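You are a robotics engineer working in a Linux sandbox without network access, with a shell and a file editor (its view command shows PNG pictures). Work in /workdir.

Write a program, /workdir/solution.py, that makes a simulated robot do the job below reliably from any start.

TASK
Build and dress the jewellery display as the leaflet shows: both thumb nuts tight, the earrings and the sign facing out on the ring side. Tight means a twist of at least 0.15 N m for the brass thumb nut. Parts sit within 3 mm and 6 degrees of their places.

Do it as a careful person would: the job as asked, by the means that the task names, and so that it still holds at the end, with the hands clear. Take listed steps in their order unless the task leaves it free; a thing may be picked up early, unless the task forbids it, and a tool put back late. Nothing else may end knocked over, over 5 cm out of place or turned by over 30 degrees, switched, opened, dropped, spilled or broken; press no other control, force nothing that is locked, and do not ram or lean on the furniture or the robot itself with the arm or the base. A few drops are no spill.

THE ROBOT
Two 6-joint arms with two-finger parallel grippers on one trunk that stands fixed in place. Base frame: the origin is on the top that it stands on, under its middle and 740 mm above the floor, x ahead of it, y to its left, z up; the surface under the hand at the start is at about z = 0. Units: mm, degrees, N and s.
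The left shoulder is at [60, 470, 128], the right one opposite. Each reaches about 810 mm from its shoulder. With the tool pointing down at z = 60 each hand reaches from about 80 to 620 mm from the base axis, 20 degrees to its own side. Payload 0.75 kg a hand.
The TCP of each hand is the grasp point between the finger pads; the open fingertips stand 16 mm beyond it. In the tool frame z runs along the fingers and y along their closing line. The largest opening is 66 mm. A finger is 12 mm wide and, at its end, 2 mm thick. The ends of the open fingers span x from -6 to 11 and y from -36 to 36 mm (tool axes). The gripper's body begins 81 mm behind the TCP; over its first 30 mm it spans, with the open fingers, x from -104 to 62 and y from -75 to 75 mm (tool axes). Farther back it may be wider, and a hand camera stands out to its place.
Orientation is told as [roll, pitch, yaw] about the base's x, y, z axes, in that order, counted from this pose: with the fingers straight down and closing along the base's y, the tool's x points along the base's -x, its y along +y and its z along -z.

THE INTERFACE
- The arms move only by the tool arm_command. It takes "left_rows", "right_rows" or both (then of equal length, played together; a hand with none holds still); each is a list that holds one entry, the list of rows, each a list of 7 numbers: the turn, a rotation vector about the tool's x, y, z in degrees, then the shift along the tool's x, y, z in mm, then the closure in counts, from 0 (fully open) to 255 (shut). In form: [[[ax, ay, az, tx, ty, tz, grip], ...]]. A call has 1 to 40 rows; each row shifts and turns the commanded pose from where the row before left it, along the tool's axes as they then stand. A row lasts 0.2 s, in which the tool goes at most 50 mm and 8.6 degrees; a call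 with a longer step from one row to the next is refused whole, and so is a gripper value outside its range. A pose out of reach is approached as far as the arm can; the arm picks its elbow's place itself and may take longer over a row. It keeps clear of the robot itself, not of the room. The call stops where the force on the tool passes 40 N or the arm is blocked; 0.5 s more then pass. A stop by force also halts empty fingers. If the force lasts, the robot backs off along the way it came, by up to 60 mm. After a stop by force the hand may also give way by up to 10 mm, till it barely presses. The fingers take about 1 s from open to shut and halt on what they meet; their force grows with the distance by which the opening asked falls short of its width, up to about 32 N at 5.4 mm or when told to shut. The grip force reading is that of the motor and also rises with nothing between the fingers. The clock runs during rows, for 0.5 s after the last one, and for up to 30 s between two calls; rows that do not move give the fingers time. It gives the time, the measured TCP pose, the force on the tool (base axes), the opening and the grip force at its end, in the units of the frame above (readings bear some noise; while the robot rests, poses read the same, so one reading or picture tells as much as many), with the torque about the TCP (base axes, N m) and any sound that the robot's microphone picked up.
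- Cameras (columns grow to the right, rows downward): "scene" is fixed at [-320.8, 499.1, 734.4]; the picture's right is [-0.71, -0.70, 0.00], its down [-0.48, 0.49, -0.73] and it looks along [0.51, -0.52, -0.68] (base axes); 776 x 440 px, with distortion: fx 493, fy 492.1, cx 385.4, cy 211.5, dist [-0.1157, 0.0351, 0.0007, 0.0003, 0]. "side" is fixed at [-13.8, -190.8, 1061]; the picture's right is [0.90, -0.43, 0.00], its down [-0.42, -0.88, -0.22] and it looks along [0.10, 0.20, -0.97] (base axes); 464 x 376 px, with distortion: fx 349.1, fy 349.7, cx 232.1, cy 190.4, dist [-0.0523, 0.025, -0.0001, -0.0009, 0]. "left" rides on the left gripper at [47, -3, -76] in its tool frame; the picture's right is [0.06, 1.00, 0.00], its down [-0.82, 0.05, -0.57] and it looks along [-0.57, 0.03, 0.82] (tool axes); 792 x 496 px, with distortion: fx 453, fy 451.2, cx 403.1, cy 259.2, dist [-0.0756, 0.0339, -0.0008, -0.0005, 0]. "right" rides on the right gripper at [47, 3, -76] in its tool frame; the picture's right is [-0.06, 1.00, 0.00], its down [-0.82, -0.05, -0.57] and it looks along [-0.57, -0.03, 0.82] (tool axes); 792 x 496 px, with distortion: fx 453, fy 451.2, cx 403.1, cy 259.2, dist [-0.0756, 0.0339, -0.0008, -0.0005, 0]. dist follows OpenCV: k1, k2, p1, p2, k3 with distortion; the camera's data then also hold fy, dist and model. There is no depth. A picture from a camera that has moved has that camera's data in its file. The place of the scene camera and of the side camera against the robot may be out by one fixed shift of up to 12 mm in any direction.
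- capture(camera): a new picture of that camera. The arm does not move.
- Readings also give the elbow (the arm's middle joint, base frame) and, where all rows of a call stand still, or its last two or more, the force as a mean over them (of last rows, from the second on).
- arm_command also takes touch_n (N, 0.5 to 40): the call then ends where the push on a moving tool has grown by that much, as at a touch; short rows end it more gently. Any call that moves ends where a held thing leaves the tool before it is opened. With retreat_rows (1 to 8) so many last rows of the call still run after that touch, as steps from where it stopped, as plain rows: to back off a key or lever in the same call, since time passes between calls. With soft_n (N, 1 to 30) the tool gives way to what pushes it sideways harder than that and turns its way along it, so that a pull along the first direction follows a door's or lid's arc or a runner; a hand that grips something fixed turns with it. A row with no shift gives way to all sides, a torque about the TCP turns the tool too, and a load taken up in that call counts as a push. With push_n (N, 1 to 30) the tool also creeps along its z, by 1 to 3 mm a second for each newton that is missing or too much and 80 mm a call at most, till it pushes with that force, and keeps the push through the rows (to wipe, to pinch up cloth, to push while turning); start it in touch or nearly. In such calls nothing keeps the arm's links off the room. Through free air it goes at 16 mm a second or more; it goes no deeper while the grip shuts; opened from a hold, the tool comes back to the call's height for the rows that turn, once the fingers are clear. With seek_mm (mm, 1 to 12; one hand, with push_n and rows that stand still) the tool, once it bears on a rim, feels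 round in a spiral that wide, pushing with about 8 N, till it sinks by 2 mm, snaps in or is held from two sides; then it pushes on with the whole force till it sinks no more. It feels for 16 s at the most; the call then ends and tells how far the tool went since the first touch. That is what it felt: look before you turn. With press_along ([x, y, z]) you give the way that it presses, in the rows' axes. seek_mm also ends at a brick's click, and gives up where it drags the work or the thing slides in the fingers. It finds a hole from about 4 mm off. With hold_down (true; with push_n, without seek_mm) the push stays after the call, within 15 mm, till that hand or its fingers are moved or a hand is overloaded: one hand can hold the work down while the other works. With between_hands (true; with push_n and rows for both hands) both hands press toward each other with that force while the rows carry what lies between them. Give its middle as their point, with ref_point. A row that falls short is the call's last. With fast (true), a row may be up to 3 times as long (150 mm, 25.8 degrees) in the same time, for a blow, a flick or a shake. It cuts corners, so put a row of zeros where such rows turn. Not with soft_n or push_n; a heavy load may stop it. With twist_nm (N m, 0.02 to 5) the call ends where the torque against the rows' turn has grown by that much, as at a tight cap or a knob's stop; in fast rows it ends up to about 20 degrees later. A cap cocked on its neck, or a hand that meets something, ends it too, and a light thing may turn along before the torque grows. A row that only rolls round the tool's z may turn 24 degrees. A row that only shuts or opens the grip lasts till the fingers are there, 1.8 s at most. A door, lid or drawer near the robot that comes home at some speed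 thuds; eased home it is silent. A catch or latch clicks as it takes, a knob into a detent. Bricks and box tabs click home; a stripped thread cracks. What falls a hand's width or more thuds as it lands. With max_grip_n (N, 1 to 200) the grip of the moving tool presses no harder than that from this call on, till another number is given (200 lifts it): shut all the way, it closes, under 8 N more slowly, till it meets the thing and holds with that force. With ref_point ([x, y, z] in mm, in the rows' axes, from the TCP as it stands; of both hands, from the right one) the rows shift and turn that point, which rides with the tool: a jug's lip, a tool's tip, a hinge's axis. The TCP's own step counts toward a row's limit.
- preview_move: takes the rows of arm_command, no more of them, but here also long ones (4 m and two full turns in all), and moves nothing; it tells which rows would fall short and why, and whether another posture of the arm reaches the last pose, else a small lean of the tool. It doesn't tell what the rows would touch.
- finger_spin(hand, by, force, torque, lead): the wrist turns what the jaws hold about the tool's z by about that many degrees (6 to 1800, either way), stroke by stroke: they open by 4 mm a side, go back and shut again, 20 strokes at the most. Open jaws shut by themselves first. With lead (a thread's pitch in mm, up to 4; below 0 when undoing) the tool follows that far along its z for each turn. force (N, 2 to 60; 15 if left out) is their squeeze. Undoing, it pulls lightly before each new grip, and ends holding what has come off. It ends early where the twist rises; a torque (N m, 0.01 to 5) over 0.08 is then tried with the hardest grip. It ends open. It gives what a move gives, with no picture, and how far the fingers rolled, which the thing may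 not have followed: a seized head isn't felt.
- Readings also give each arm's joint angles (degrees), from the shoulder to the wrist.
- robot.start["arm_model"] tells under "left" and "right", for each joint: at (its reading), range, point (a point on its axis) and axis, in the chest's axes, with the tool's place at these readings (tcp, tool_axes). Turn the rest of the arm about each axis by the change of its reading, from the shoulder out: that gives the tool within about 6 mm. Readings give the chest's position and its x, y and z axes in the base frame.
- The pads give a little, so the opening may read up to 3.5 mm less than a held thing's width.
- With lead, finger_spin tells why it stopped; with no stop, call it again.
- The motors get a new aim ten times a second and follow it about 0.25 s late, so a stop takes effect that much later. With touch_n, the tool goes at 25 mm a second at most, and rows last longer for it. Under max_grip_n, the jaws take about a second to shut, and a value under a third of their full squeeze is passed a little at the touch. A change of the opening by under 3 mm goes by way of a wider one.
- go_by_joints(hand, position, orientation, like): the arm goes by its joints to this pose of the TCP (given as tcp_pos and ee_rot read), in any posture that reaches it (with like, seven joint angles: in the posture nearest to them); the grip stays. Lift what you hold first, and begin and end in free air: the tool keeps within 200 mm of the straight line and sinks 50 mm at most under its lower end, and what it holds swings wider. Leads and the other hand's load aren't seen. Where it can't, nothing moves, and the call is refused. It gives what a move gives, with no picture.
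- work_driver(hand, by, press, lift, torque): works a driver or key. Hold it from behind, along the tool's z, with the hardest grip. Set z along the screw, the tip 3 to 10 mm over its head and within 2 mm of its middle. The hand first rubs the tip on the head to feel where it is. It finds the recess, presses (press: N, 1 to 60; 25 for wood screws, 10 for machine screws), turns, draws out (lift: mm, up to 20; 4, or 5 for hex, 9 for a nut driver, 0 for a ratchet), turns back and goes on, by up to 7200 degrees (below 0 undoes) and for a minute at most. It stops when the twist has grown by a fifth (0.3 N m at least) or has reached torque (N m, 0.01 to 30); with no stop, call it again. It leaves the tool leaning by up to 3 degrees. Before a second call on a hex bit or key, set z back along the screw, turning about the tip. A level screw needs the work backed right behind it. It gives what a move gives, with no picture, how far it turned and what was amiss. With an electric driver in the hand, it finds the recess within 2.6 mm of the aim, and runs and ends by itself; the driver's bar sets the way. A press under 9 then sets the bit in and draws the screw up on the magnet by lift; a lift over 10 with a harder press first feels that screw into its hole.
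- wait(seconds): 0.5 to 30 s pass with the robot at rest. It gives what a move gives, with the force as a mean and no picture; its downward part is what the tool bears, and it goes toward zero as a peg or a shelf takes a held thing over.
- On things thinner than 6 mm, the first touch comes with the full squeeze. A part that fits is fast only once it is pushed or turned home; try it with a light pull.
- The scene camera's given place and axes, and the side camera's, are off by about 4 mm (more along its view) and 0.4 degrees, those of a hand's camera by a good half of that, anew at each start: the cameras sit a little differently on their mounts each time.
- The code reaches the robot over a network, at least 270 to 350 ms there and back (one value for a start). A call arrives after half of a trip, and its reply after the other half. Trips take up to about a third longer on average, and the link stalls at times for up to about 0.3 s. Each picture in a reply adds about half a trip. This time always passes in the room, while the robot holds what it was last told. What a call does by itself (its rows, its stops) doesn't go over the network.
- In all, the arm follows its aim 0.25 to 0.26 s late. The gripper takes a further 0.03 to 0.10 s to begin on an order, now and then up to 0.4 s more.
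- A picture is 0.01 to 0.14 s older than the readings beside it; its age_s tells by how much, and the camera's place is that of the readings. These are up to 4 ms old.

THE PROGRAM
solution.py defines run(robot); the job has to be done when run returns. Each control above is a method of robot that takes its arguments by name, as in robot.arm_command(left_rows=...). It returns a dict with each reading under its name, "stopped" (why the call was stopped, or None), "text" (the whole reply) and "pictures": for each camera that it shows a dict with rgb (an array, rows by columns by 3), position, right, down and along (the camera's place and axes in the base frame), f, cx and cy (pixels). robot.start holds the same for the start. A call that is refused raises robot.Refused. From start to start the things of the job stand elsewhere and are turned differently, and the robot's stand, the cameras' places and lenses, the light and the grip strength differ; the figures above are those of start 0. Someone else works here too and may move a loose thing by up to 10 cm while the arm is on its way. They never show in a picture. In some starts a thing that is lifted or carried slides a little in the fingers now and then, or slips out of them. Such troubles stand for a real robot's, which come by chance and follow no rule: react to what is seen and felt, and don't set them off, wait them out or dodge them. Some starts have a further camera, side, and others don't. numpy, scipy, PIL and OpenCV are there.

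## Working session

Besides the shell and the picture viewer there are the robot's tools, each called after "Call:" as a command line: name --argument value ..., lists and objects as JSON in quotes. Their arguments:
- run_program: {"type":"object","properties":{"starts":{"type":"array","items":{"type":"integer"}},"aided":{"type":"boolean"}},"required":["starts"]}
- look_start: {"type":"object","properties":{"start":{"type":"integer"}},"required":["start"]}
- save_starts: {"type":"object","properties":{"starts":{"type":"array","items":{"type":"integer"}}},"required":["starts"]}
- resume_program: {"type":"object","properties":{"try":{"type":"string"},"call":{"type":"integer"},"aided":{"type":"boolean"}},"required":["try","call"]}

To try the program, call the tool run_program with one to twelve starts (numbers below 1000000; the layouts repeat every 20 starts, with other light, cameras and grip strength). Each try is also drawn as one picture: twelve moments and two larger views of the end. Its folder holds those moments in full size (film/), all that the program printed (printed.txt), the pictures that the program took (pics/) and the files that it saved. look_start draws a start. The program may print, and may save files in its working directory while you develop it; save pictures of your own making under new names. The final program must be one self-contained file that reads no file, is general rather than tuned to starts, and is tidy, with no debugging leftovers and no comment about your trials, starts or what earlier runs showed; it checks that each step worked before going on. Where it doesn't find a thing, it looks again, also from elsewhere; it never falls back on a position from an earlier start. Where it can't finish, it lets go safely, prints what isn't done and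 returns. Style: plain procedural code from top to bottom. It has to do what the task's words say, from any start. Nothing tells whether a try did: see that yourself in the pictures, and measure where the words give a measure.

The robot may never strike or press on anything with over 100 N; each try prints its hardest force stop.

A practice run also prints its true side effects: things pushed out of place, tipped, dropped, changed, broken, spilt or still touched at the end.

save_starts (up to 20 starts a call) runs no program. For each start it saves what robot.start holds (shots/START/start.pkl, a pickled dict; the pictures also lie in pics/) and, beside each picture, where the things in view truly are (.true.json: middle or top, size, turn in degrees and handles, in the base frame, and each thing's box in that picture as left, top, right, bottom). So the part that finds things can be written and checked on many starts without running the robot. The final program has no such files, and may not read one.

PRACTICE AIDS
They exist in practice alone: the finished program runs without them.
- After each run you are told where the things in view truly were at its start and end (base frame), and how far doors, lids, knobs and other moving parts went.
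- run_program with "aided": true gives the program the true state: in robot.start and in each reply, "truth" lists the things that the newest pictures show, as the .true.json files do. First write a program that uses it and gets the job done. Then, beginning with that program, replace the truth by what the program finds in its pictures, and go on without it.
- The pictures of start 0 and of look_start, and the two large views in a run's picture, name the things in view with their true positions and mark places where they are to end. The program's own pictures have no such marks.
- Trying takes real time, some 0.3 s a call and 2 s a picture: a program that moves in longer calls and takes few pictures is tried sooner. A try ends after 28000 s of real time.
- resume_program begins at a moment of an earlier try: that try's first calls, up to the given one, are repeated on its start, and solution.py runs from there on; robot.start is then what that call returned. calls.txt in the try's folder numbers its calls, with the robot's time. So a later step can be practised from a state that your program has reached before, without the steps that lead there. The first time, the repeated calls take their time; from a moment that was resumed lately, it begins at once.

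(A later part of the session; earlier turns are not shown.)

```bash
cd /workdir; cat src/c_vision.py src/d_motion.py
```

```text
# ---------------------------------------------------------------------------
# Pictures, and fitting shapes to them
# ---------------------------------------------------------------------------

def tint(rgb):
    logs = np.log(rgb + 4.0)
    return np.stack([logs[..., 0] - logs[..., 1], logs[..., 2] - logs[..., 1], logs[..., 1]], -1)


def table_tint(rgb):
    """The table's colour as this camera renders it: that of the bluest of the bright pixels."""
    tints = tint(cv2.resize(rgb, None, fx=0.125, fy=0.125, interpolation=cv2.INTER_AREA)).reshape(-1, 3)
    tints = tints[tints[:, 2] > np.percentile(tints[:, 2], 95) - 0.5]
    blueness = tints[:, 1] - tints[:, 0]
    tints = tints[blueness > np.percentile(blueness, 97) - 0.08]
    return np.r_[np.median(tints[:, :2], 0), np.percentile(tints[:, 2], 80)]


def likeness(tints, colour):
    """How well tints, counted from the table's, match a colour (its number in COLOURS), from 0 to 1."""
    ranges = np.moveaxis(np.array(list(COLOURS.values()), np.float32)[colour], -1, 0)
    middle, half = (ranges[1::2] + ranges[::2]) / 2, (ranges[1::2] - ranges[::2]) / 2
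    hue, saturation = np.degrees(np.arctan2(tints[..., 1], tints[..., 0])), np.hypot(tints[..., 0], tints[..., 1])
    beyond = ((np.abs(wrapped(hue - middle[0])) - half[0]) * saturation / 2.0,
              (np.abs(saturation - middle[1]) - half[1]) / 0.05, (np.abs(tints[..., 2] - middle[2]) - half[2]) / 0.2)
    return np.exp(-sum(excess.clip(min=0) ** 2 for excess in beyond))


def make_picture(data, white, pose, on=None):
    return Record(rgb=data["rgb"], white=white, pose=pose, on=on, screens=[], maps={},
                  focal=np.array([data["f"], data.get("fy", data["f"])]),
                  centre=np.array([data["cx"], data["cy"]]), dist=data.get("dist", [0] * 5))


def to_pixels(picture, points):
    """Pixels of points given in the base frame, and whether each is within the picture."""
    x, y, z = np.moveaxis(carry(inv(world(picture)), points), -1, 0)
    x, y = x / np.maximum(z, 1), y / np.maximum(z, 1)
    k1, k2, p1, p2, _ = picture.dist
    r = np.minimum(x * x + y * y, 2)
    gain = 1 + k1 * r + k2 * r * r
    pixels = np.stack([x * gain + 2 * p1 * x * y + p2 * (r + 2 * x * x),
                       y * gain + 2 * p2 * x * y + p1 * (r + 2 * y * y)], -1) * picture.focal + picture.centre
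    size = np.array(picture.rgb.shape[1::-1])
    return pixels, (z > 10) & (np.abs(pixels - size / 2) < size / 2 - 4).all(-1)


def sample(image, pixels):
    pixels = pixels.astype(np.float32)
    return cv2.remap(image, pixels[..., 0], pixels[..., 1], cv2.INTER_LINEAR, borderMode=cv2.BORDER_REPLICATE)


def hidden_by(thing, eye, points, margin):
    """Which points the thing, grown by the margin, hides from the eye."""
    into = inv(world(thing))
    eye, points = carry(into, [eye])[0], carry(into, points)
    sight = (points - eye) / norm(points - eye, axis=1, keepdims=True)
    near = norm(np.cross(sight, thing.shape.middle - eye), axis=1) < thing.shape.radius + 3
    hidden = np.zeros(len(points), bool)
    for planes in thing.shape.hulls if near.any() else ():
        at_eye = planes[:, :3] @ eye + planes[:, 3] - margin
        at_point = points[near] @ planes[:, :3].T + planes[:, 3] - margin
        crossing = at_eye / (at_eye - at_point + 1e-9)
        enter = np.where(at_eye > 0, np.where(at_point > 0, 2, crossing), 0).max(1)
        leave = np.where((at_eye <= 0) & (at_point > 0), crossing, 1).min(1)
        hidden[near] |= enter < leave
    return hidden


def edges_in_view(thing, picture, depth=np.inf, screened=True):
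    """The thing's outline, its sharp edges at least that many pixels inside it, and which points can be seen."""
    shape, pose, eye = thing.shape, world(thing), world(picture)[:3, 3]
    facing = np.einsum("nfk,nk->nf", shape.faces, carry(inv(pose), [eye]) - shape.points) > 0
    outline = facing[:, 0] != facing[:, 1]
    index = np.flatnonzero(outline | (facing[:, 0] & shape.sharp & (depth < np.inf)))
    index = index[~hidden_by(thing, eye, carry(pose, shape.probes[index]), -0.05)]
    points, outline = carry(pose, shape.points[index]), outline[index]
    pixels, seen = to_pixels(picture, points)
    along = to_pixels(picture, points + 0.1 * shape.along[index] @ pose[:3, :3].T)[0] - pixels
    outward = to_pixels(picture, points + 0.1 * shape.outward[index] @ pose[:3, :3].T)[0] - pixels
    normals = along[:, ::-1] * [1, -1] / (norm(along, axis=1, keepdims=True) + 1e-9)
    normals *= np.where((normals * outward).sum(1) < 0, -1, 1)[:, None]
    if outline.any():
        nearest = np.flatnonzero(outline)[cdist(pixels, pixels[outline]).argmin(1)]
        seen &= outline | (np.abs(((pixels - pixels[nearest]) * normals[nearest]).sum(1)) > depth)
    for other in picture.screens if screened else ():
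        if other.name != thing.name and seen.any():
            seen[seen] = ~hidden_by(other, eye, points[seen], 0.8)
    return Record(points=points, pixels=pixels, normals=normals, seen=seen, outline=outline,
                  length=(10 * norm(along, axis=1)).clip(max=20), colour=shape.colour[index])


def edge_candidates(thing, picture, reach):
    """For each edge point in sight, the likeliest steps in the picture within reach (pixels) across the edge."""
    view = edges_in_view(thing, picture, max(4, reach / 3))
    edges = Record(**{key: value[view.seen] for key, value in vars(view).items()})
    count = len(edges.points)
    edges.share = edges.length @ edges.outline / (view.length @ view.outline + 1e-6)
    edges.offsets = edges.weights = np.zeros((count, 4))
    if count == 0:
        return edges
    steps = np.arange(-reach - 3, reach + 4)
    across = edges.pixels[:, None] + steps[:, None] * edges.normals[:, None]
    aside = (edges.normals[:, ::-1] * [1, -1])[:, None]
    image = picture.rgb.astype(np.float32)
    profile = np.mean([sample(image, across + k * aside) for k in (-1.5, -0.5, 0.5, 1.5)], 0)
    slope = norm(profile[:, 3:-1] - profile[:, 1:-3], axis=2)
    before, peak, after = slope[:, :-2], slope[:, 1:-1], slope[:, 2:]
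    contrast = (peak / (0.07 * profile[:, 3:-3].mean(2) + 3)) ** 2
    tints = tint(profile) - picture.white
    own, table = likeness(tints, edges.colour[:, None]), likeness(tints, list(COLOURS).index("table"))
    change = np.maximum(own[:, :-6] * (1 - 0.6 * own[:, 6:]), 0.7 * (table[:, 6:] - table[:, :-6]))
    plausible = np.where(edges.outline[:, None], change, 1 - np.maximum(table[:, 6:], table[:, :-6]))
    weights = ((peak >= before) & (peak > after)) * contrast / (1 + contrast) * (0.15 + 0.85 * plausible)
    offsets = steps[3:-3] + 0.5 * (before - after) / np.minimum(before - 2 * peak + after, -1e-3)
    best = np.argsort(-weights, 1)[:, :4]
    edges.weights = np.take_along_axis(weights, best, 1)
    edges.offsets = np.where(edges.weights > 0, np.take_along_axis(offsets, best, 1), 0)
    return edges


def edge_rates(edges, thing, picture, free):
    """How many pixels each edge point moves across its edge for each twist component of each free node."""
    nudged = to_pixels(picture, edges.points[:, None] + 0.01 * np.eye(3))[0]
    gradient = ((nudged - edges.pixels[:, None]) * edges.normals[:, None]).sum(2) * 100
    columns = []
    for node, _ in free:
        pose = world(node)
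        local = gradient @ pose[:3, :3]
        sign = int(rides_on(thing, node)) - int(rides_on(picture, node))
        columns.append(sign * np.c_[local, np.radians(np.cross(carry(inv(pose), edges.points), local))])
    return np.hstack(columns)


def fit(things, pictures, free, reaches=(14, 7, 3)):
    """Move the free nodes, each a (node, spread of its twist), till the things' edges lie on the pictures'.

    Several guesses within the spread are refined side by side, and the one that explains most edges wins.
    """
    spread = np.concatenate([sd for _, sd in free]).astype(float)
    origins = [node.pose for node, _ in free]
    state, information = np.zeros(len(spread)), np.eye(len(spread))
    random = np.random.default_rng(0)
    for reach in reaches:
        found = [(edge_candidates(thing, picture, reach), thing, picture) for thing in things for picture in pictures]
        rates = np.vstack([edge_rates(*entry, free) for entry in found]) * spread
        if len(rates) < 6:
            break
        offsets = np.vstack([edges.offsets for edges, _, _ in found]) + (rates @ state)[:, None]
        weights = np.vstack([edges.weights for edges, _, _ in found])
        worth = np.concatenate([edges.length.clip(max=8) / 8 * np.where(edges.outline, 1, 0.5 if reach > 3 else 0.03)
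                                for edges, _, _ in found])
        scatter = random.normal(size=(40 if reach > 3 else 1, len(spread)))
        scatter *= np.minimum(1.5, 0.5 * reach / (np.sqrt((rates ** 2).mean(0)) + 1e-9))
        scatter[0] = 0
        guesses = state + scatter
        for blur in np.geomspace(max(1.2, reach / 4), 1.2 if reach > 7 else 0.7, 9):
            misses = offsets - (guesses @ rates.T)[..., None]
            belief = weights * np.exp(-0.5 * (misses / blur) ** 2)
            total = belief.sum(2) + 0.1
            pull = belief * (worth / total)[..., None] / blur ** 2
            normal = np.swapaxes(rates * pull.sum(2)[..., None], 1, 2) @ rates + np.eye(len(spread))
            guesses = np.linalg.solve(normal, ((pull * offsets).sum(2) @ rates)[..., None])[..., 0]
        best = np.argmax(np.log(total) @ worth - 0.5 * (guesses ** 2).sum(1))
        state, information = guesses[best], normal[best]
        for (node, _), origin, twist in zip(free, origins, (state * spread).reshape(-1, 6)):
            node.pose = origin @ from_twist(twist)
    return inv(information) * np.outer(spread, spread)


def support(thing, pictures):
    """The share of the thing's outline in sight that the pictures bear out, and how much of it is in sight."""
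    found = [edge_candidates(thing, picture, 3) for picture in pictures]
    borne = sum((e.weights * (np.abs(e.offsets) < 1.6)).max(1) @ (e.length * e.outline) for e in found)
    return borne / (sum(e.length @ e.outline for e in found) + 10), max(e.share for e in found)


def blind_map(picture):
    """1 where the picture shows the room, 0 where a gripper is in the way."""
    if "clear" not in picture.maps:
        size = picture.rgb.shape[1::-1]
        grid = np.stack(np.meshgrid(np.arange(4.0, size[0], 8), np.arange(4.0, size[1], 8)), -1)
        rays = cv2.undistortPoints(((grid - picture.centre) / picture.focal).reshape(-1, 1, 2), np.eye(3),
                                   np.array(picture.dist, float))[:, 0]
        points = carry(world(picture), 450 * np.c_[rays, np.ones(len(rays))])
        hidden = np.any([hidden_by(screen, world(picture)[:3, 3], points, 0.8)
                         for screen in picture.screens if screen.kind == "gripper"], 0)
        picture.maps["clear"] = cv2.resize(np.uint8(~hidden).reshape(grid.shape[:2]), size)
    return picture.maps["clear"]


def colour_map(picture, colour):
    if colour not in picture.maps:
        tints = tint(cv2.GaussianBlur(picture.rgb.astype(np.float32), (0, 0), 0.8)) - picture.white.astype(np.float32)
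        picture.maps[colour] = (255 * cv2.GaussianBlur(likeness(tints, colour), (0, 0), 0.8)).astype(np.uint8)
    return picture.maps[colour]


def contrast_scores(thing, pictures, shifts, band):
    """For each shift of the thing, how much more of its colour lies just inside its outline than just outside."""
    gained, sighted = np.zeros(len(shifts)), np.zeros(len(shifts))
    corners = carry(world(thing), thing.shape.points[::len(thing.shape.points) // 12]) + shifts[::11, None]
    for picture in pictures:
        if not to_pixels(picture, corners)[1].any():
            continue
        view = edges_in_view(thing, picture, screened=False)
        lengths = np.cumsum(view.length)
        if not view.outline.any():
            continue
        chosen = np.searchsorted(lengths, (np.arange(40) + 0.5) / 40 * lengths[-1])
        pixels, seen = to_pixels(picture, view.points[chosen] + shifts[:, None])
        seen = seen * sample(blind_map(picture), pixels)
        step = view.normals[chosen] * band * picture.focal[0] / norm(view.points.mean(0) - world(picture)[:3, 3])
        for colour in set(view.colour[chosen]):
            own, image = view.colour[chosen] == colour, colour_map(picture, colour)
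            inside, outside = (sample(image, pixels[:, own] + k * step[own]) / 255 for k in (-1, 1.3))
            gained += ((inside - outside) * seen[:, own]).sum(1) / 40
        sighted += seen.mean(1)
    return gained / (sighted + 0.2)


def sweep(thing, pictures, poses, span, step, avoid=()):
    """Put the thing where its colours match best, within the span of one of the poses; give that match."""
    line = np.arange(-(span // step), span // step + 1) * step
    shifts = np.array(list(product(line, line, [0])), float)
    results = []
    for thing.pose in poses:
        scores = contrast_scores(thing, pictures, shifts, max(1.6, 0.6 * step))
        middles = (carry(thing.pose, [thing.shape.middle]) + shifts) * [1, 1, 0.2]
        for other in avoid:
            if norm(world(other)[:2, 3] - thing.pose[:2, 3]) < 2 * (span + other.shape.radius):
                scores[gaps_to(other, middles) < 6] = -1
        results.append((scores.max(), shift(*shifts[scores.argmax()]) @ thing.pose))
    score, thing.pose = max(results, key=lambda result: result[0])
    return score


# ---------------------------------------------------------------------------
# The arms: kinematics, clearance and moves
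# ---------------------------------------------------------------------------

ELBOW = (59.5, 0.0, 300.0)
FOREARM, TOOL = 300.0, 199.75
JOINT_LIMITS = np.array([[-150, 150], [-90, 66], [24, 168], [-150, 150], [15, 121], [-166, 166]])
JOINT_PLAY = np.array([0.3, -0.8, -0.6, 0.35, 0.3, 0.4])    # how far friction may hold each joint off its aim
DOWN = turn(Y, 180)
FULL_OPENING = 66.0
SIDE_ROOM = 590.0                                           # the arms stay this near the middle line

JOB = Record(robot=None, hands=[], things=[], base=None, random=None)


class Trouble(Exception):
    """A step didn't work out."""


def make_thing(name, kind, pose, on=None, shape=None):
    return Record(name=name, kind=kind, shape=shape or SHAPES[kind], pose=pose, on=on)


def make_hand(name, side, start):
    hand = Record(name=name, side=side, shoulder=np.array([60, 470 * side, 128.0]), on=None, pose=None,
                  offsets=np.zeros(6), stand=np.zeros(3), lag=np.zeros(6), skews=[],
                  closure=0, held=None, aim=read_pose(name, start))
    data = start["pictures"][name]
    hand.read_mount = hand.mount = camera_pose({
        "position": [47.2, -3 * side, -75.9], "right": [0.06 * side, 0.9982, 0],
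        "down": [-0.817, 0.049 * side, -0.5746], "along": [-0.5736, 0.0345 * side, 0.8184]})
    hand.white, hand.lens = table_tint(data["rgb"]), data
    hand.pinch = Record(name=name + " pinch", pose=np.eye(4), on=hand)
    hand.jaws = [Record(name=name + " jaw", side=k, pose=None, on=hand) for k in (-1, 1)]
    hand.body = [make_thing(name + " finger", "gripper", np.eye(4), jaw, shape)
                 for jaw in hand.jaws for shape in finger_shape(jaw.side)]
    hand.body.append(make_thing(name + " gripper", "gripper", np.eye(4), hand))
    return hand


def other_hand(hand):
    return JOB.hands[hand is JOB.hands[0]]


def read_pose(name, reply):
    roll, pitch, yaw = reply[name + "_ee_rot"]
    return shift(*reply[name + "_tcp_pos"]) @ turn(Z, yaw) @ turn(Y, pitch) @ turn(X, roll) @ DOWN


def camera_pose(data):
    pose = shift(*data["position"])
    pose[:3, :3] = Rotation.from_matrix(np.array([data["right"], data["down"], data["along"]]).T).as_matrix()
    return pose


def arm_frames(hand, joints):
    """Poses of the elbow, the wrist and the tool, for one posture or a stack of them."""
    q = np.moveaxis(np.asarray(joints), -1, 0)
    elbow = shift(*hand.shoulder) @ turn(Z, q[0]) @ turn(Y, q[1]) @ shift(*ELBOW)
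    wrist = elbow @ turn(Y, q[2]) @ shift(z=FOREARM)
    return elbow, wrist, wrist @ turn(Z, q[3]) @ turn(Y, q[4]) @ turn(Z, q[5]) @ shift(z=TOOL)


def tool_pose(hand, joints):
    return arm_frames(hand, joints)[2]


def arm_joints(hand, pose, least_bend=12.0):
    """The posture for a tool pose, or a stack of them; beyond its reach the arm points at the pose."""
    wrist = pose[..., :3, 3] - TOOL * pose[..., :3, 2] - hand.shoulder
    upper, crank = norm(ELBOW), np.arctan2(ELBOW[0], ELBOW[2])
    cosine = ((wrist ** 2).sum(-1) - upper ** 2 - FOREARM ** 2) / (2 * upper * FOREARM)
    bend = np.arccos(np.clip(cosine, -1, np.cos(np.radians(least_bend))))
    waist = np.arctan2(wrist[..., 1], wrist[..., 0])
    shoulder = (np.arctan2(norm(wrist[..., :2], axis=-1), wrist[..., 2]) - crank
                - np.arctan2(FOREARM * np.sin(bend), upper + FOREARM * np.cos(bend)))
    m = turn(Y, -np.degrees(shoulder + bend + crank)) @ turn(Z, -np.degrees(waist)) @ pose
    return np.degrees(np.stack([waist, shoulder, bend + crank, np.arctan2(m[..., 1, 2], m[..., 0, 2]),
                                np.arccos(np.clip(m[..., 2, 2], -1, 1)), np.arctan2(m[..., 2, 1], -m[..., 2, 0])], -1))


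def joint_margin(joints):
    return np.minimum(joints - JOINT_LIMITS[:, 0], JOINT_LIMITS[:, 1] - joints).min(-1)


def true_joints(hand, reading):
    """The arm's true posture, from the tool pose that its motors tell."""
    return arm_joints(hand, shift(*hand.stand) @ reading, 0) + hand.offsets


def reading_at(hand, joints):
    return shift(*-hand.stand) @ tool_pose(hand, np.asarray(joints) - hand.offsets)


def note_pose(hand, reading):
    hand.reading, hand.joints = reading, true_joints(hand, reading)
    hand.pose = tool_pose(hand, hand.joints)


def note_readings(reply):
    for hand in JOB.hands:
        note_pose(hand, read_pose(hand.name, reply))
        hand.width = FULL_OPENING if reply[hand.name + "_width"] > 65 else reply[hand.name + "_width"]
        hand.force = np.array(reply[hand.name + "_wrist_force"])
        for jaw in hand.jaws:
            jaw.pose = shift(y=jaw.side * hand.width / 2)


def arm_balls(hand, joints, width):
    """Balls (centres for each posture, radii) that enclose the fingers, the gripper and the arm."""
    balls = [(x, k * (width / 2 + y), 16 - back, 0.5) for k in (-1, 1) for back in (0.5, 6, 12, 19, 27, 36)
             for x in (8 + 0.2 * back, 3.5 - 0.08 * back, -1 - 0.36 * back) for y in (0.1 * back, 2 + 0.42 * back)]
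    balls += [(x, k * (width / 2 + 15), z, 16) for k in (-1, 1) for x in (-18, 12) for z in (-38, -60)]
    balls += [(x, y, -88, 22) for x in (-16, 8) for y in (-62, -32, 0, 32, 62)]
    balls += [(49, 0, -85, 22), (-92, 0, -115, 38), (-55, 0, -118, 32), (0, 0, -125, 48), (0, 0, -165, 45)]
    groups = [np.array([(-59.5, 0, z, 45) for z in (0, -50)] + [(0, 0, 0, 45)], float),
              np.array([(0, 0, z, 40) for z in range(0, -300, -45)], float), np.array(balls)]
    centres = [carry(frame, group[:, :3]) for frame, group in zip(arm_frames(hand, joints), groups)]
    return np.concatenate(centres, -2), np.concatenate([group[:, 3] for group in groups])


def gaps_to(thing, points):
    """Distance of points from a thing, whose solids are taken as blocks, wedges or drums."""
    local, gaps = carry(inv(world(thing)), points), []
    for (low, high), planes in zip(thing.shape.boxes, thing.shape.hulls):
        offset, half = np.abs(local - (low + high) / 2), (high - low) / 2
        if len(planes) > 30 and np.isclose(half[0], half[1]):
            offset, half = np.stack([norm(offset[..., :2], axis=-1), offset[..., 2]], -1), half[1:]
        gaps.append(norm((offset - half).clip(min=0), axis=-1) + (offset - half).max(-1).clip(max=0))
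        if len(planes) == 5:
            gaps[-1] = np.maximum(gaps[-1], (local @ planes[:, :3].T + planes[:, 3]).max(-1))
    return np.min(gaps, 0)


def clearance(hand, joints, width, load=None, skip=(), beside=(), floor=0.0):
    """For each posture, the least gap (up to 60 mm) to the table, the things and the other arm's postures."""
    centres, radii = arm_balls(hand, np.atleast_2d(joints), width)
    if load is not None:
        skin = load.shape.points[load.shape.sharp]
        skin = carry(inv(hand.pose) @ world(load), skin[::len(skin) // 90 + 1])
        centres = np.concatenate([centres, carry(tool_pose(hand, np.atleast_2d(joints)), skin)], 1)
        radii = np.r_[radii, np.ones(len(skin))]
    radii = np.broadcast_to(radii, centres.shape[:2])
    gaps = (np.minimum(centres[..., 2] - floor, SIDE_ROOM - np.abs(centres[..., 1])) - radii).clip(max=60)
    for thing in JOB.things:
        if thing is not load and thing not in skip:
            middle = carry(world(thing), [thing.shape.middle])
            near = norm(centres - middle, axis=-1) - radii < thing.shape.radius + 60
            gaps[near] = np.minimum(gaps[near], gaps_to(thing, centres[near]) - radii[near])
    for posture in beside:
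        others, sizes = arm_balls(other_hand(hand), posture, FULL_OPENING)
        between = cdist(centres.reshape(-1, 3), others) - sizes
        gaps = np.minimum(gaps, between.min(1).reshape(gaps.shape) - radii - 20)
    return gaps.min(1)


def command(hand, postures, **options):
    """Lead the arm's aim through the postures, a row for each; tell why it stopped, if it did."""
    aims = reading_at(hand, postures)
    for batch in np.array_split(aims, -(-len(aims) // 40)):
        rows = []
        for aim in batch:
            rows.append([*map(float, np.roll(to_twist(inv(hand.aim) @ aim), 3)), int(hand.closure)])
            hand.aim = aim
        reply = JOB.robot.arm_command(**{hand.name + "_rows": [rows]}, **options)
        note_readings(reply)
        if reply["stopped"]:
            hand.aim = hand.reading
            return reply["stopped"]
    return None


def ramp(hand, start, end, pace=1.0):
    """Postures from one to another that start and end gently and keep within what a row may do."""
    poses = tool_pose(hand, np.linspace(start, end, 9))
    steps = np.array([to_twist(step) for step in inv(poses[:-1]) @ poses[1:]])
    rows = 8 * max(norm(steps[:, :3], axis=1).max() / 45, norm(steps[:, 3:], axis=1).max() / 8.2) / pace
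    count = int(np.ceil(rows)) + 2
    speeds = np.minimum(np.minimum(np.arange(1, count + 1), np.arange(count, 0, -1)), 3)
    return start + (end - start) * np.cumsum(speeds)[:, None] / speeds.sum()


def plan_route(hand, goal):
    """Postures that lead to the goal and keep well clear of everything, but for the two ends."""
    ends, beside = np.array([hand.joints, goal]), [other_hand(hand).joints]
    end_gaps = clearance(hand, ends, hand.width, hand.held, beside=beside)
    end_places = tool_pose(hand, ends)[:, :3, 3]

    def shortfall(a, b):
        path = np.linspace(a, b, int(np.abs((b - a) * [10, 10, 7, 5, 5, 2.5]).max() / 20) + 3)
        away = cdist(tool_pose(hand, path)[:, :3, 3], end_places)
        wanted = (0.8 * end_gaps - 1 + 0.25 * (away - 30).clip(min=0)).min(1).clip(max=25)
        return (wanted - clearance(hand, path, hand.width, hand.held, beside=beside)).max()

    def raised(end):
        ways = [(0, end)]
        for height in (40, 85, 135, 190, 250):
            joints = arm_joints(hand, shift(z=height) @ tool_pose(hand, end), 20)
            joints = (end + wrapped(joints - end)).clip(*JOINT_LIMITS.T)
            if shortfall(end, joints) < 6:
                ways.append((height, joints))
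        return ways

    pairs = sorted(product(raised(ends[0]), raised(ends[1])), key=lambda pair: pair[0][0] + pair[1][0])
    routes = [[a, b] for (_, a), (_, b) in pairs]
    for _ in range(150):
        a, b = routes[JOB.random.integers(len(pairs))]
        middle = (a + b) / 2 + JOB.random.normal([0, -15, 0, 0, 0, 0], [20, 15, 20, 15, 15, 40])
        routes.append([a, middle.clip(*JOINT_LIMITS.T), b])
    tried = []
    for route in routes:
        tried.append((max(shortfall(a, b) for a, b in zip(route, route[1:])), route))
        if tried[-1][0] <= 0:
            break
    short, route = min(tried, key=lambda entry: entry[0])
    if short > 10:
        raise Trouble("no clear way for the %s arm" % hand.name)
    return [joints for joints in route if np.abs(joints - ends).max(1).min() > 0] + [goal]


def travel(hand, goal):
    route = [true_joints(hand, hand.aim)] + [joints + hand.lag for joints in plan_route(hand, goal)]
    stopped = command(hand, np.vstack([ramp(hand, a, b) for a, b in zip(route, route[1:])] + route[-1:] * 2))
    if stopped:
        raise Trouble(stopped)


def closure_for(width):
    return round(max(0, FULL_OPENING - width) / FULL_OPENING * 255)


def set_fingers(hand, closure):
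    hand.closure = closure
    note_readings(JOB.robot.arm_command(**{hand.name + "_rows": [[[0, 0, 0, 0, 0, 0, closure]]]}))


def relax(hand):
    """Aim the arm at where it is, so that it presses on nothing."""
    command(hand, np.linspace(true_joints(hand, hand.aim), hand.joints + hand.lag, 3)[1:])


def glide(hand, goal, speed, **options):
    """Lead the tool along a straight line, with each joint's aim ahead by what its friction takes."""
    start = tool_pose(hand, hand.joints)
    twist = to_twist(inv(start) @ goal)
    count = int(max(norm(twist[:3]) / (0.2 * speed), norm(twist[3:]) / 3)) + 1
    path = arm_joints(hand, np.array([start @ from_twist(twist * (k + 1) / count) for k in range(count)]))
    path += hand.lag + np.abs(JOINT_PLAY) * np.tanh((path[-1] - hand.joints) / 0.5)
    return command(hand, [*path, path[-1]], **options)


def swung_to(hand, joints, goal, tips):
    """The posture in which the shoulder alone has brought the tips (points on the tool) to their height at the goal."""
    for _ in range(3):
        place, wanted = carry(np.array([tool_pose(hand, joints), goal]), tips).mean(1)
        joints = joints + [0, np.degrees((place - wanted)[2] / norm((place - hand.shoulder)[:2])), 0, 0, 0, 0]
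    return joints


def landing_miss(hand, goal, tips):
    """How far from their goal the tips would land if the shoulder alone lowered them."""
    return norm(carry(tool_pose(hand, swung_to(hand, hand.joints, goal, tips)) - goal, tips), axis=1).max()


def settle(hand, goal, tips, tolerance, hover=0):
    """Bring the tips to their goal, or that far above it. Each joint comes from the same side each time."""
    posture = swung_to(hand, arm_joints(hand, goal), shift(z=hover) @ goal, tips)
    for attempt in range(12):
        stopped = command(hand, posture + hand.lag + np.outer([2, 2, 1.25, 0.5, -0.25, -1, -1], JOINT_PLAY))
        if stopped:
            raise Trouble(stopped)
        hand.lag = (hand.lag + (posture - hand.joints) * max(0.25, 0.8 / (1 + attempt))).clip(-2, 2)
        miss = landing_miss(hand, goal, tips) if hover else norm(carry(hand.pose - goal, tips))
        log("settle", miss, hand.joints - posture, hand.lag)
        if miss < tolerance * (1 + attempt / 10):
            return


def lower(hand, goal, tips):
    """Lower the tips by the shoulder alone, while friction holds the other joints where they have settled."""
    aim = hand.joints + hand.lag - JOINT_PLAY * [0, 1, 0, 0, 0, 0]
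    return command(hand, aim + np.outer([0, 0.3, 0.6, 0.8, 1, 1], swung_to(hand, hand.joints, goal, tips) - hand.joints))
```

```bash
cd /workdir; cat src/e_look.py src/f_find.py
```

```text
# ---------------------------------------------------------------------------
# Looking, and calibrating the arms
# ---------------------------------------------------------------------------

TABLE_SPOTS = np.array([(x, y, 10.0) for x in range(0, 601, 25) for y in range(-500, 501, 25)
                        if np.hypot(x, y) > 70 and np.hypot(x - 60, abs(y) - 470) > 140 and np.hypot(x, y) < 650])


def look(hand):
    """A picture from the hand's camera. It rides on the hand, so it holds only till the hand moves."""
    data = JOB.robot.capture(camera=hand.name)["pictures"][hand.name]
    reading = camera_pose(data) @ inv(hand.read_mount)
    hand.skews.append(true_joints(hand, reading) - hand.joints)
    note_pose(hand, reading_at(hand, true_joints(hand, reading) - np.median(hand.skews, 0)))
    picture = make_picture(data, hand.white, hand.mount, hand)
    picture.hand, picture.reading = hand, reading
    picture.screens = JOB.things + hand.body + other_hand(hand).body
    return picture


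def keep(picture):
    """Fix a picture, and the grippers that it shows, where they are now."""
    picture.screens = [make_thing(s.name, s.kind, world(s), None, s.shape) if s.kind == "gripper" else s
                       for s in picture.screens]
    attach(picture, None)
    return picture


def imagined_picture(hand, joints):
    """The camera as it would stand in that posture, with the fingers open."""
    tool = Record(pose=tool_pose(hand, joints), on=None)
    picture = make_picture(hand.lens, hand.white, hand.mount, tool)
    picture.screens = [make_thing(f.name, f.kind, shift(y=f.on.side * FULL_OPENING / 2), tool, f.shape)
                       for f in hand.body[:4]]
    return picture


def viewpoints(hand, targets, distances, leans, count=400, beside=(), floor=0.0):
    """Random postures, clear of everything, from which the camera looks at one of the targets."""
    uniform = JOB.random.uniform
    cameras = (shift(*JOB.random.choice(targets, count).T) @ turn(Z, uniform(0, 360, count))
               @ turn(Y, 180 + uniform(*leans, count)) @ turn(Z, uniform(0, 360, count))
               @ shift(z=-uniform(*distances, count)) @ turn(X, -7))
    joints = arm_joints(hand, cameras @ inv(hand.mount))
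    joints = joints[(joint_margin(joints) > 3) & (np.abs(joints[:, 3]) < 65) & (joints[:, 4] > 30)]
    return joints[clearance(hand, joints, FULL_OPENING, beside=beside, floor=floor) > 18]


def effort(hand, joints):
    """About how many seconds the way to each posture takes."""
    return np.abs((joints - hand.joints) / [25, 25, 30, 40, 40, 40]).max(-1)


def rest_posture(hand):
    return np.array([-5 * hand.side, -15, 85, 0, 100, 0.0])


def stand_back(hand):
    if effort(hand, rest_posture(hand)) > 0.2:
        travel(hand, rest_posture(hand))


def fit_mount(hand, pictures):
    """Find where the camera sits on the hand from the fingers that it sees."""
    camera = Record(pose=hand.read_mount, on=hand)
    views = [make_picture(dict(hand.lens, rgb=picture.rgb), hand.white, np.eye(4), camera) for picture in pictures]
    for view in views:
        view.screens = [make_thing("knuckle", f.kind, f.pose, f.on, f.shape) for f in hand.body[1:4:2]]
    covariance = fit(hand.body[0:4:2], views, [(camera, [1.5, 1.5, 3, 0.25, 0.25, 0.25])], (24, 10, 4, 3))
    hand.mount = hand.finger_mount = camera.pose
    hand.mount_weight = inv(np.linalg.cholesky(covariance + np.diag([0.25, 0.25, 0.3, 0.01, 0.01, 0.05]) ** 2))


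def sight_base(base, picture, reaches):
    """The base's pose in a picture's own frame, with its weights; None if the picture doesn't bear it out."""
    seen = make_thing(base.name, base.kind, base.pose)
    covariance = fit([seen], [picture], [(seen, [10, 10, 10, 2, 2, 2])], reaches)
    borne, share = support(seen, [picture])
    log("sight", picture.hand.name, borne, share, to_twist(inv(base.pose) @ seen.pose))
    if borne < 0.75 or share < 0.35:
        return None
    noise = np.diag([0.25, 0.25, 0.25, 0.05, 0.05, 0.05]) ** 2
    return Record(hand=picture.hand, reading=picture.reading, pose=inv(world(picture)) @ seen.pose,
                  weight=inv(np.linalg.cholesky(2 * covariance + noise)))


def adjust_arms(base, sightings):
    """Find the joints' zero errors, the cameras' mounts and the places of arms and base that explain all sightings."""
    def unpack(values):
        return shift(*values[:2]) @ turn(Z, values[2]), [np.split(arm, [6, 9]) for arm in np.split(values[3:], 2)]

    def misfit(values):
        pose, arms = unpack(values)
        terms = []
        for hand, (offsets, stand, mount) in zip(JOB.hands, arms):
            terms += [offsets / [1.5, 0.6, 0.6, 4, 4, 4], stand / [9, 9, 2], hand.mount_weight @ mount]
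            own = [s for s in sightings if s.hand is hand]
            if own:
                joints = arm_joints(hand, shift(*stand) @ np.array([s.reading for s in own]), 0)
                tools = tool_pose(hand, joints - np.median(hand.skews, 0) + offsets)
                cameras = tools @ hand.finger_mount @ from_twist(mount)
                terms += [s.weight @ to_twist(inv(camera @ s.pose) @ pose) for s, camera in zip(own, cameras)]
        return np.concatenate(terms)

    guess = np.r_[base.pose[:2, 3], heading(base.pose), *(np.r_[h.offsets, h.stand, np.zeros(6)] for h in JOB.hands)]
    guess = least_squares(misfit, guess, method="lm", xtol=1e-5).x
    result = least_squares(misfit, guess, loss="cauchy", f_scale=3, max_nfev=10)
    base.pose, arms = unpack(result.x)
    log("adjust", result.x, np.sqrt(np.mean(result.fun ** 2)))
    for hand, (offsets, stand, mount) in zip(JOB.hands, arms):
        hand.offsets, hand.stand, hand.mount = offsets, stand, hand.finger_mount @ from_twist(mount)
        note_pose(hand, hand.reading)


def spot_base(picture):
    """Search one picture for the base, whichever way round it lies."""
    base = make_thing("base", "base", None)
    middles = [shift(x, y) for x in (260, 460) for y in (-100, 100)]
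    sweep(base, [picture], [at @ turn(Z, angle) for at in middles for angle in range(-180, 0, 10)], 100, 10)
    sweep(base, [picture], [base.pose @ turn(Z, angle) for angle in range(-8, 9, 2)], 16, 4)
    ways = [make_thing(base.name, base.kind, base.pose @ turn(Z, angle)) for angle in (0, 180)]
    scores = []
    for way in ways:
        fit([way], [picture], [(way, [8, 8, 20, 4, 4, 2])], (36, 24, 12, 5, 3))
        edges = edge_candidates(way, picture, 3)
        scores.append(((edges.weights * (np.abs(edges.offsets) < 1.6)).max(1) - 0.15).sum())
    log("spot", scores, to_twist(base.pose))
    return ways[np.argmax(scores)]


def calibrate(base):
    """Look at the base from many postures of each arm and learn from that where the hands truly are."""
    for hand in JOB.hands:
        fit_mount(hand, [Record(rgb=hand.lens["rgb"])])
    sightings = []
    for hand in JOB.hands:
        stand_back(other_hand(hand))
        beside, pictures, done = [other_hand(hand).joints], [], []
        while len(done) < 8 and len(pictures) < 16:
            if done:
                postures = viewpoints(hand, [base.pose[:3, 3] + [0, 0, 20]], (250, 330), (5, 45), 1500, beside, 137)
                novelty = cdist(postures * [1, 2, 1, 2, 2, 0.7], np.array(done) * [1, 2, 1, 2, 2, 0.7]).min(1)
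                travel(hand, postures[np.argmax(novelty - 6 * effort(hand, postures))])
            else:
                target = base.pose[:3, 3] + JOB.random.normal(0, [50, 50, 0]) * bool(pictures)
                postures = viewpoints(hand, [target], (380, 430), (15, 35), 1500, beside, 162)
                travel(hand, postures[np.argmin(effort(hand, postures))])
            pictures.append(look(hand))
            sighting = done and sight_base(base, pictures[-1], (45, 20, 8, 3))
            if not sighting:
                guess = spot_base(pictures[-1])
                if sightings and abs(wrapped(heading(guess.pose) - heading(base.pose))) > 90:
                    guess.pose = guess.pose @ turn(Z, 180)
                sighting = sight_base(guess, pictures[-1], (3, 3))
                if sighting and not sightings:
                    base.pose = guess.pose
            if sighting:
                sightings.append(sighting)
                done.append(hand.joints)
                adjust_arms(base, sightings)
        if len(done) < 5:
            raise Trouble("the %s camera doesn't find the base" % hand.name)
        fit_mount(hand, pictures)
        adjust_arms(base, sightings)


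def survey(spots, times, distances=(300, 400)):
    """Pictures that together show each spot that many times."""
    views = []
    for hand in JOB.hands:
        clear = blind_map(imagined_picture(hand, hand.joints))
        clear = cv2.erode(clear, np.ones((41, 41), np.uint8), borderValue=0)
        for joints in viewpoints(hand, spots, distances, (0, 35), 1500, [rest_posture(other_hand(hand))], 162)[:300]:
            camera = imagined_picture(hand, joints)
            pixels, seen = to_pixels(camera, spots)
            sight = world(camera)[:3, 3] - spots
            slant = norm(sight[:, :2], axis=1) / sight[:, 2]       # from straight above, glare hides the colours
            seen &= (sample(clear, pixels[None])[0] > 0) & (norm(sight, axis=1) < 480) & (slant > 0.15) & (slant < 1.1)
            views.append(Record(name=len(views), hand=hand, joints=joints, seen=seen))
    wanted, chosen = np.full(len(spots), times), []
    while views and len(chosen) < 9 * times:
        view = max(views, key=lambda v: v.seen @ wanted ** 2 * (1 - abs(v.joints[5]) / 900))
        if view.seen @ wanted ** 2 <= len(spots) // 150 * times:
            break
        chosen.append(view)
        views.remove(view)
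        wanted = (wanted - view.seen).clip(min=0)
    log("survey", len(chosen), np.bincount(wanted))
    pictures = []
    for hand in sorted(JOB.hands, key=lambda h: -effort(h, rest_posture(h))):
        own = [view for view in chosen if view.hand is hand]
        while own:
            view = min(own, key=lambda v: effort(hand, v.joints))
            own.remove(view)
            stand_back(other_hand(hand))
            travel(hand, view.joints)
            pictures.append(keep(look(hand)))
    return pictures


def set_up(robot):
    JOB.robot, JOB.random = robot, np.random.default_rng(1)
    JOB.hands = [make_hand("left", 1, robot.start), make_hand("right", -1, robot.start)]
    JOB.things = [make_thing("pole", "pole", np.eye(4))]
    JOB.things += [make_thing(h.name + " foot", "arm foot", shift(*h.shoulder[:2])) for h in JOB.hands]
    note_readings(robot.start)


# ---------------------------------------------------------------------------
# Finding the parts
# ---------------------------------------------------------------------------

# How unsure the twist is of a thing on the table, of a card in its slot, of a hand, and of what it holds.
ON_TABLE = [4, 4, 0.1, 0.05, 0.05, 4]
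IN_SLOT = [0.5, 0.5, 0.1, 1.5, 0.1, 0.5]
OF_HAND = [1.2, 1.2, 1.2, 0.25, 0.25, 0.25]
IN_HAND = [2.5, 0.4, 2.5, 0.7, 4, 0.7]
IN_SEAT = [0.4, 0.4, 0.2, 0.2, 0.2, 0.2]

LOOSE_KINDS = ["rack", "shelf", "post", "post", "cone", "cone", "cone", "nut", "nut"] + RINGS
LOOKALIKES = {"nut": "amber", "amber": "nut"}


def resting_poses(kind):
    """The ways in which a kind of thing may stand on the table, and the step in which to search for it."""
    if kind in ("shelf", "rack"):
        return [turn(Z, angle) for angle in range(0, 180, 6 if kind == "shelf" else 10)], 10
    return [turn(Z, angle) for angle in ((0, 30, 60) if kind == "post" else (0,))], 4 if kind in ("post", "cone") else 3


def credit(thing, pictures):
    """How well the pictures show the thing's edges and colours where it is thought to be, from 0 to 1."""
    borne, share = support(thing, pictures)
    match = contrast_scores(thing, pictures, np.zeros((1, 3)), 1.6)[0]
    log("credit", thing.name, borne, share, match)
    return borne * match if borne > 0.3 and share > 0.3 else 0.0


def search(thing, pictures, spots):
    """Put the thing at its likeliest place near the spots, away from the other things; tell if it is there."""
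    poses, step = resting_poses(thing.kind)
    spots = spots * [1, 1, 0] + [0, 0, thing.shape.boxes[0, :, 2].mean()]
    votes = np.zeros(len(spots))
    for picture in pictures:
        pixels, seen = to_pixels(picture, spots[None])
        nearby = cv2.dilate(colour_map(picture, thing.shape.colour[0]), np.ones((51, 51), np.uint8))
        votes += (seen * sample(blind_map(picture), pixels) * ((sample(nearby, pixels) > 128) - 0.4))[0]
    tiles = np.unique(np.round(spots[votes > 0, :2] / (14 * step)), axis=0) * 14 * step
    others = [other for other in JOB.things if not rides_on(other, thing)]
    guesses = [make_thing(thing.name, thing.kind, None) for _ in tiles]
    for guess, tile in zip(guesses, tiles):
        guess.match = sweep(guess, pictures, [shift(*tile) @ pose for pose in poses], 7 * step, step, others)
    for guess in sorted(guesses, key=lambda g: -g.match)[:4]:
        sweep(guess, pictures, [guess.pose @ turn(Z, angle) for angle in (-3, -1, 1, 3)], 3 * step, step / 3, others)
        rival = make_thing(thing.name, LOOKALIKES.get(thing.kind, thing.kind), guess.pose)
        for one in (guess, rival):
            fit([one], pictures, [(one, ON_TABLE)])
        if credit(guess, pictures) >= max(0.12, credit(rival, pictures)):
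            thing.pose, thing.on = guess.pose, None
            return True
    return False


def find_leaflet():
    data = JOB.robot.start["pictures"]["scene"]
    picture = make_picture(data, table_tint(data["rgb"]), camera_pose(data))
    picture.screens = JOB.hands[0].body + JOB.hands[1].body
    leaflet = make_thing("leaflet", "leaflet", None)
    sweep(leaflet, [picture], [shift(530, 0)], 180, 8)
    return leaflet


def fill_rack(rack, pictures):
    """Tell which way the rack faces, and which card stands in which of its slots."""
    def filled(way, order):
        return [make_thing(kind, kind, way @ shift(*slot, 13) @ turn(X, -5 * (kind in CARDS)) @ shift(z=-5), rack)
                for kind, slot in zip(("sign",) + order, RACK_SLOTS)]

    fillings = [filled(turn(Z, angle), order) for angle in (0, 180) for order in permutations(CARDS)]
    scores = [sum(contrast_scores(card, pictures, np.zeros((1, 3)), 1.6)[0] for card in cards) for cards in fillings]
    log("rack", scores)
    JOB.things += fillings[np.argmax(scores)]


def find_parts():
    """Survey the table till all parts are found."""
    missing = [make_thing("%s %d" % (kind, k), kind, None) for k, kind in enumerate(LOOSE_KINDS)]
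    for _ in range(3):
        pictures = survey(TABLE_SPOTS, 2)
        for thing in list(missing):
            if search(thing, pictures, TABLE_SPOTS):
                missing.remove(thing)
                JOB.things.append(thing)
                if thing.kind == "rack":
                    fill_rack(thing, pictures)
        if not missing:
            return pictures
    raise Trouble("not found: " + ", ".join(thing.kind for thing in missing))
```

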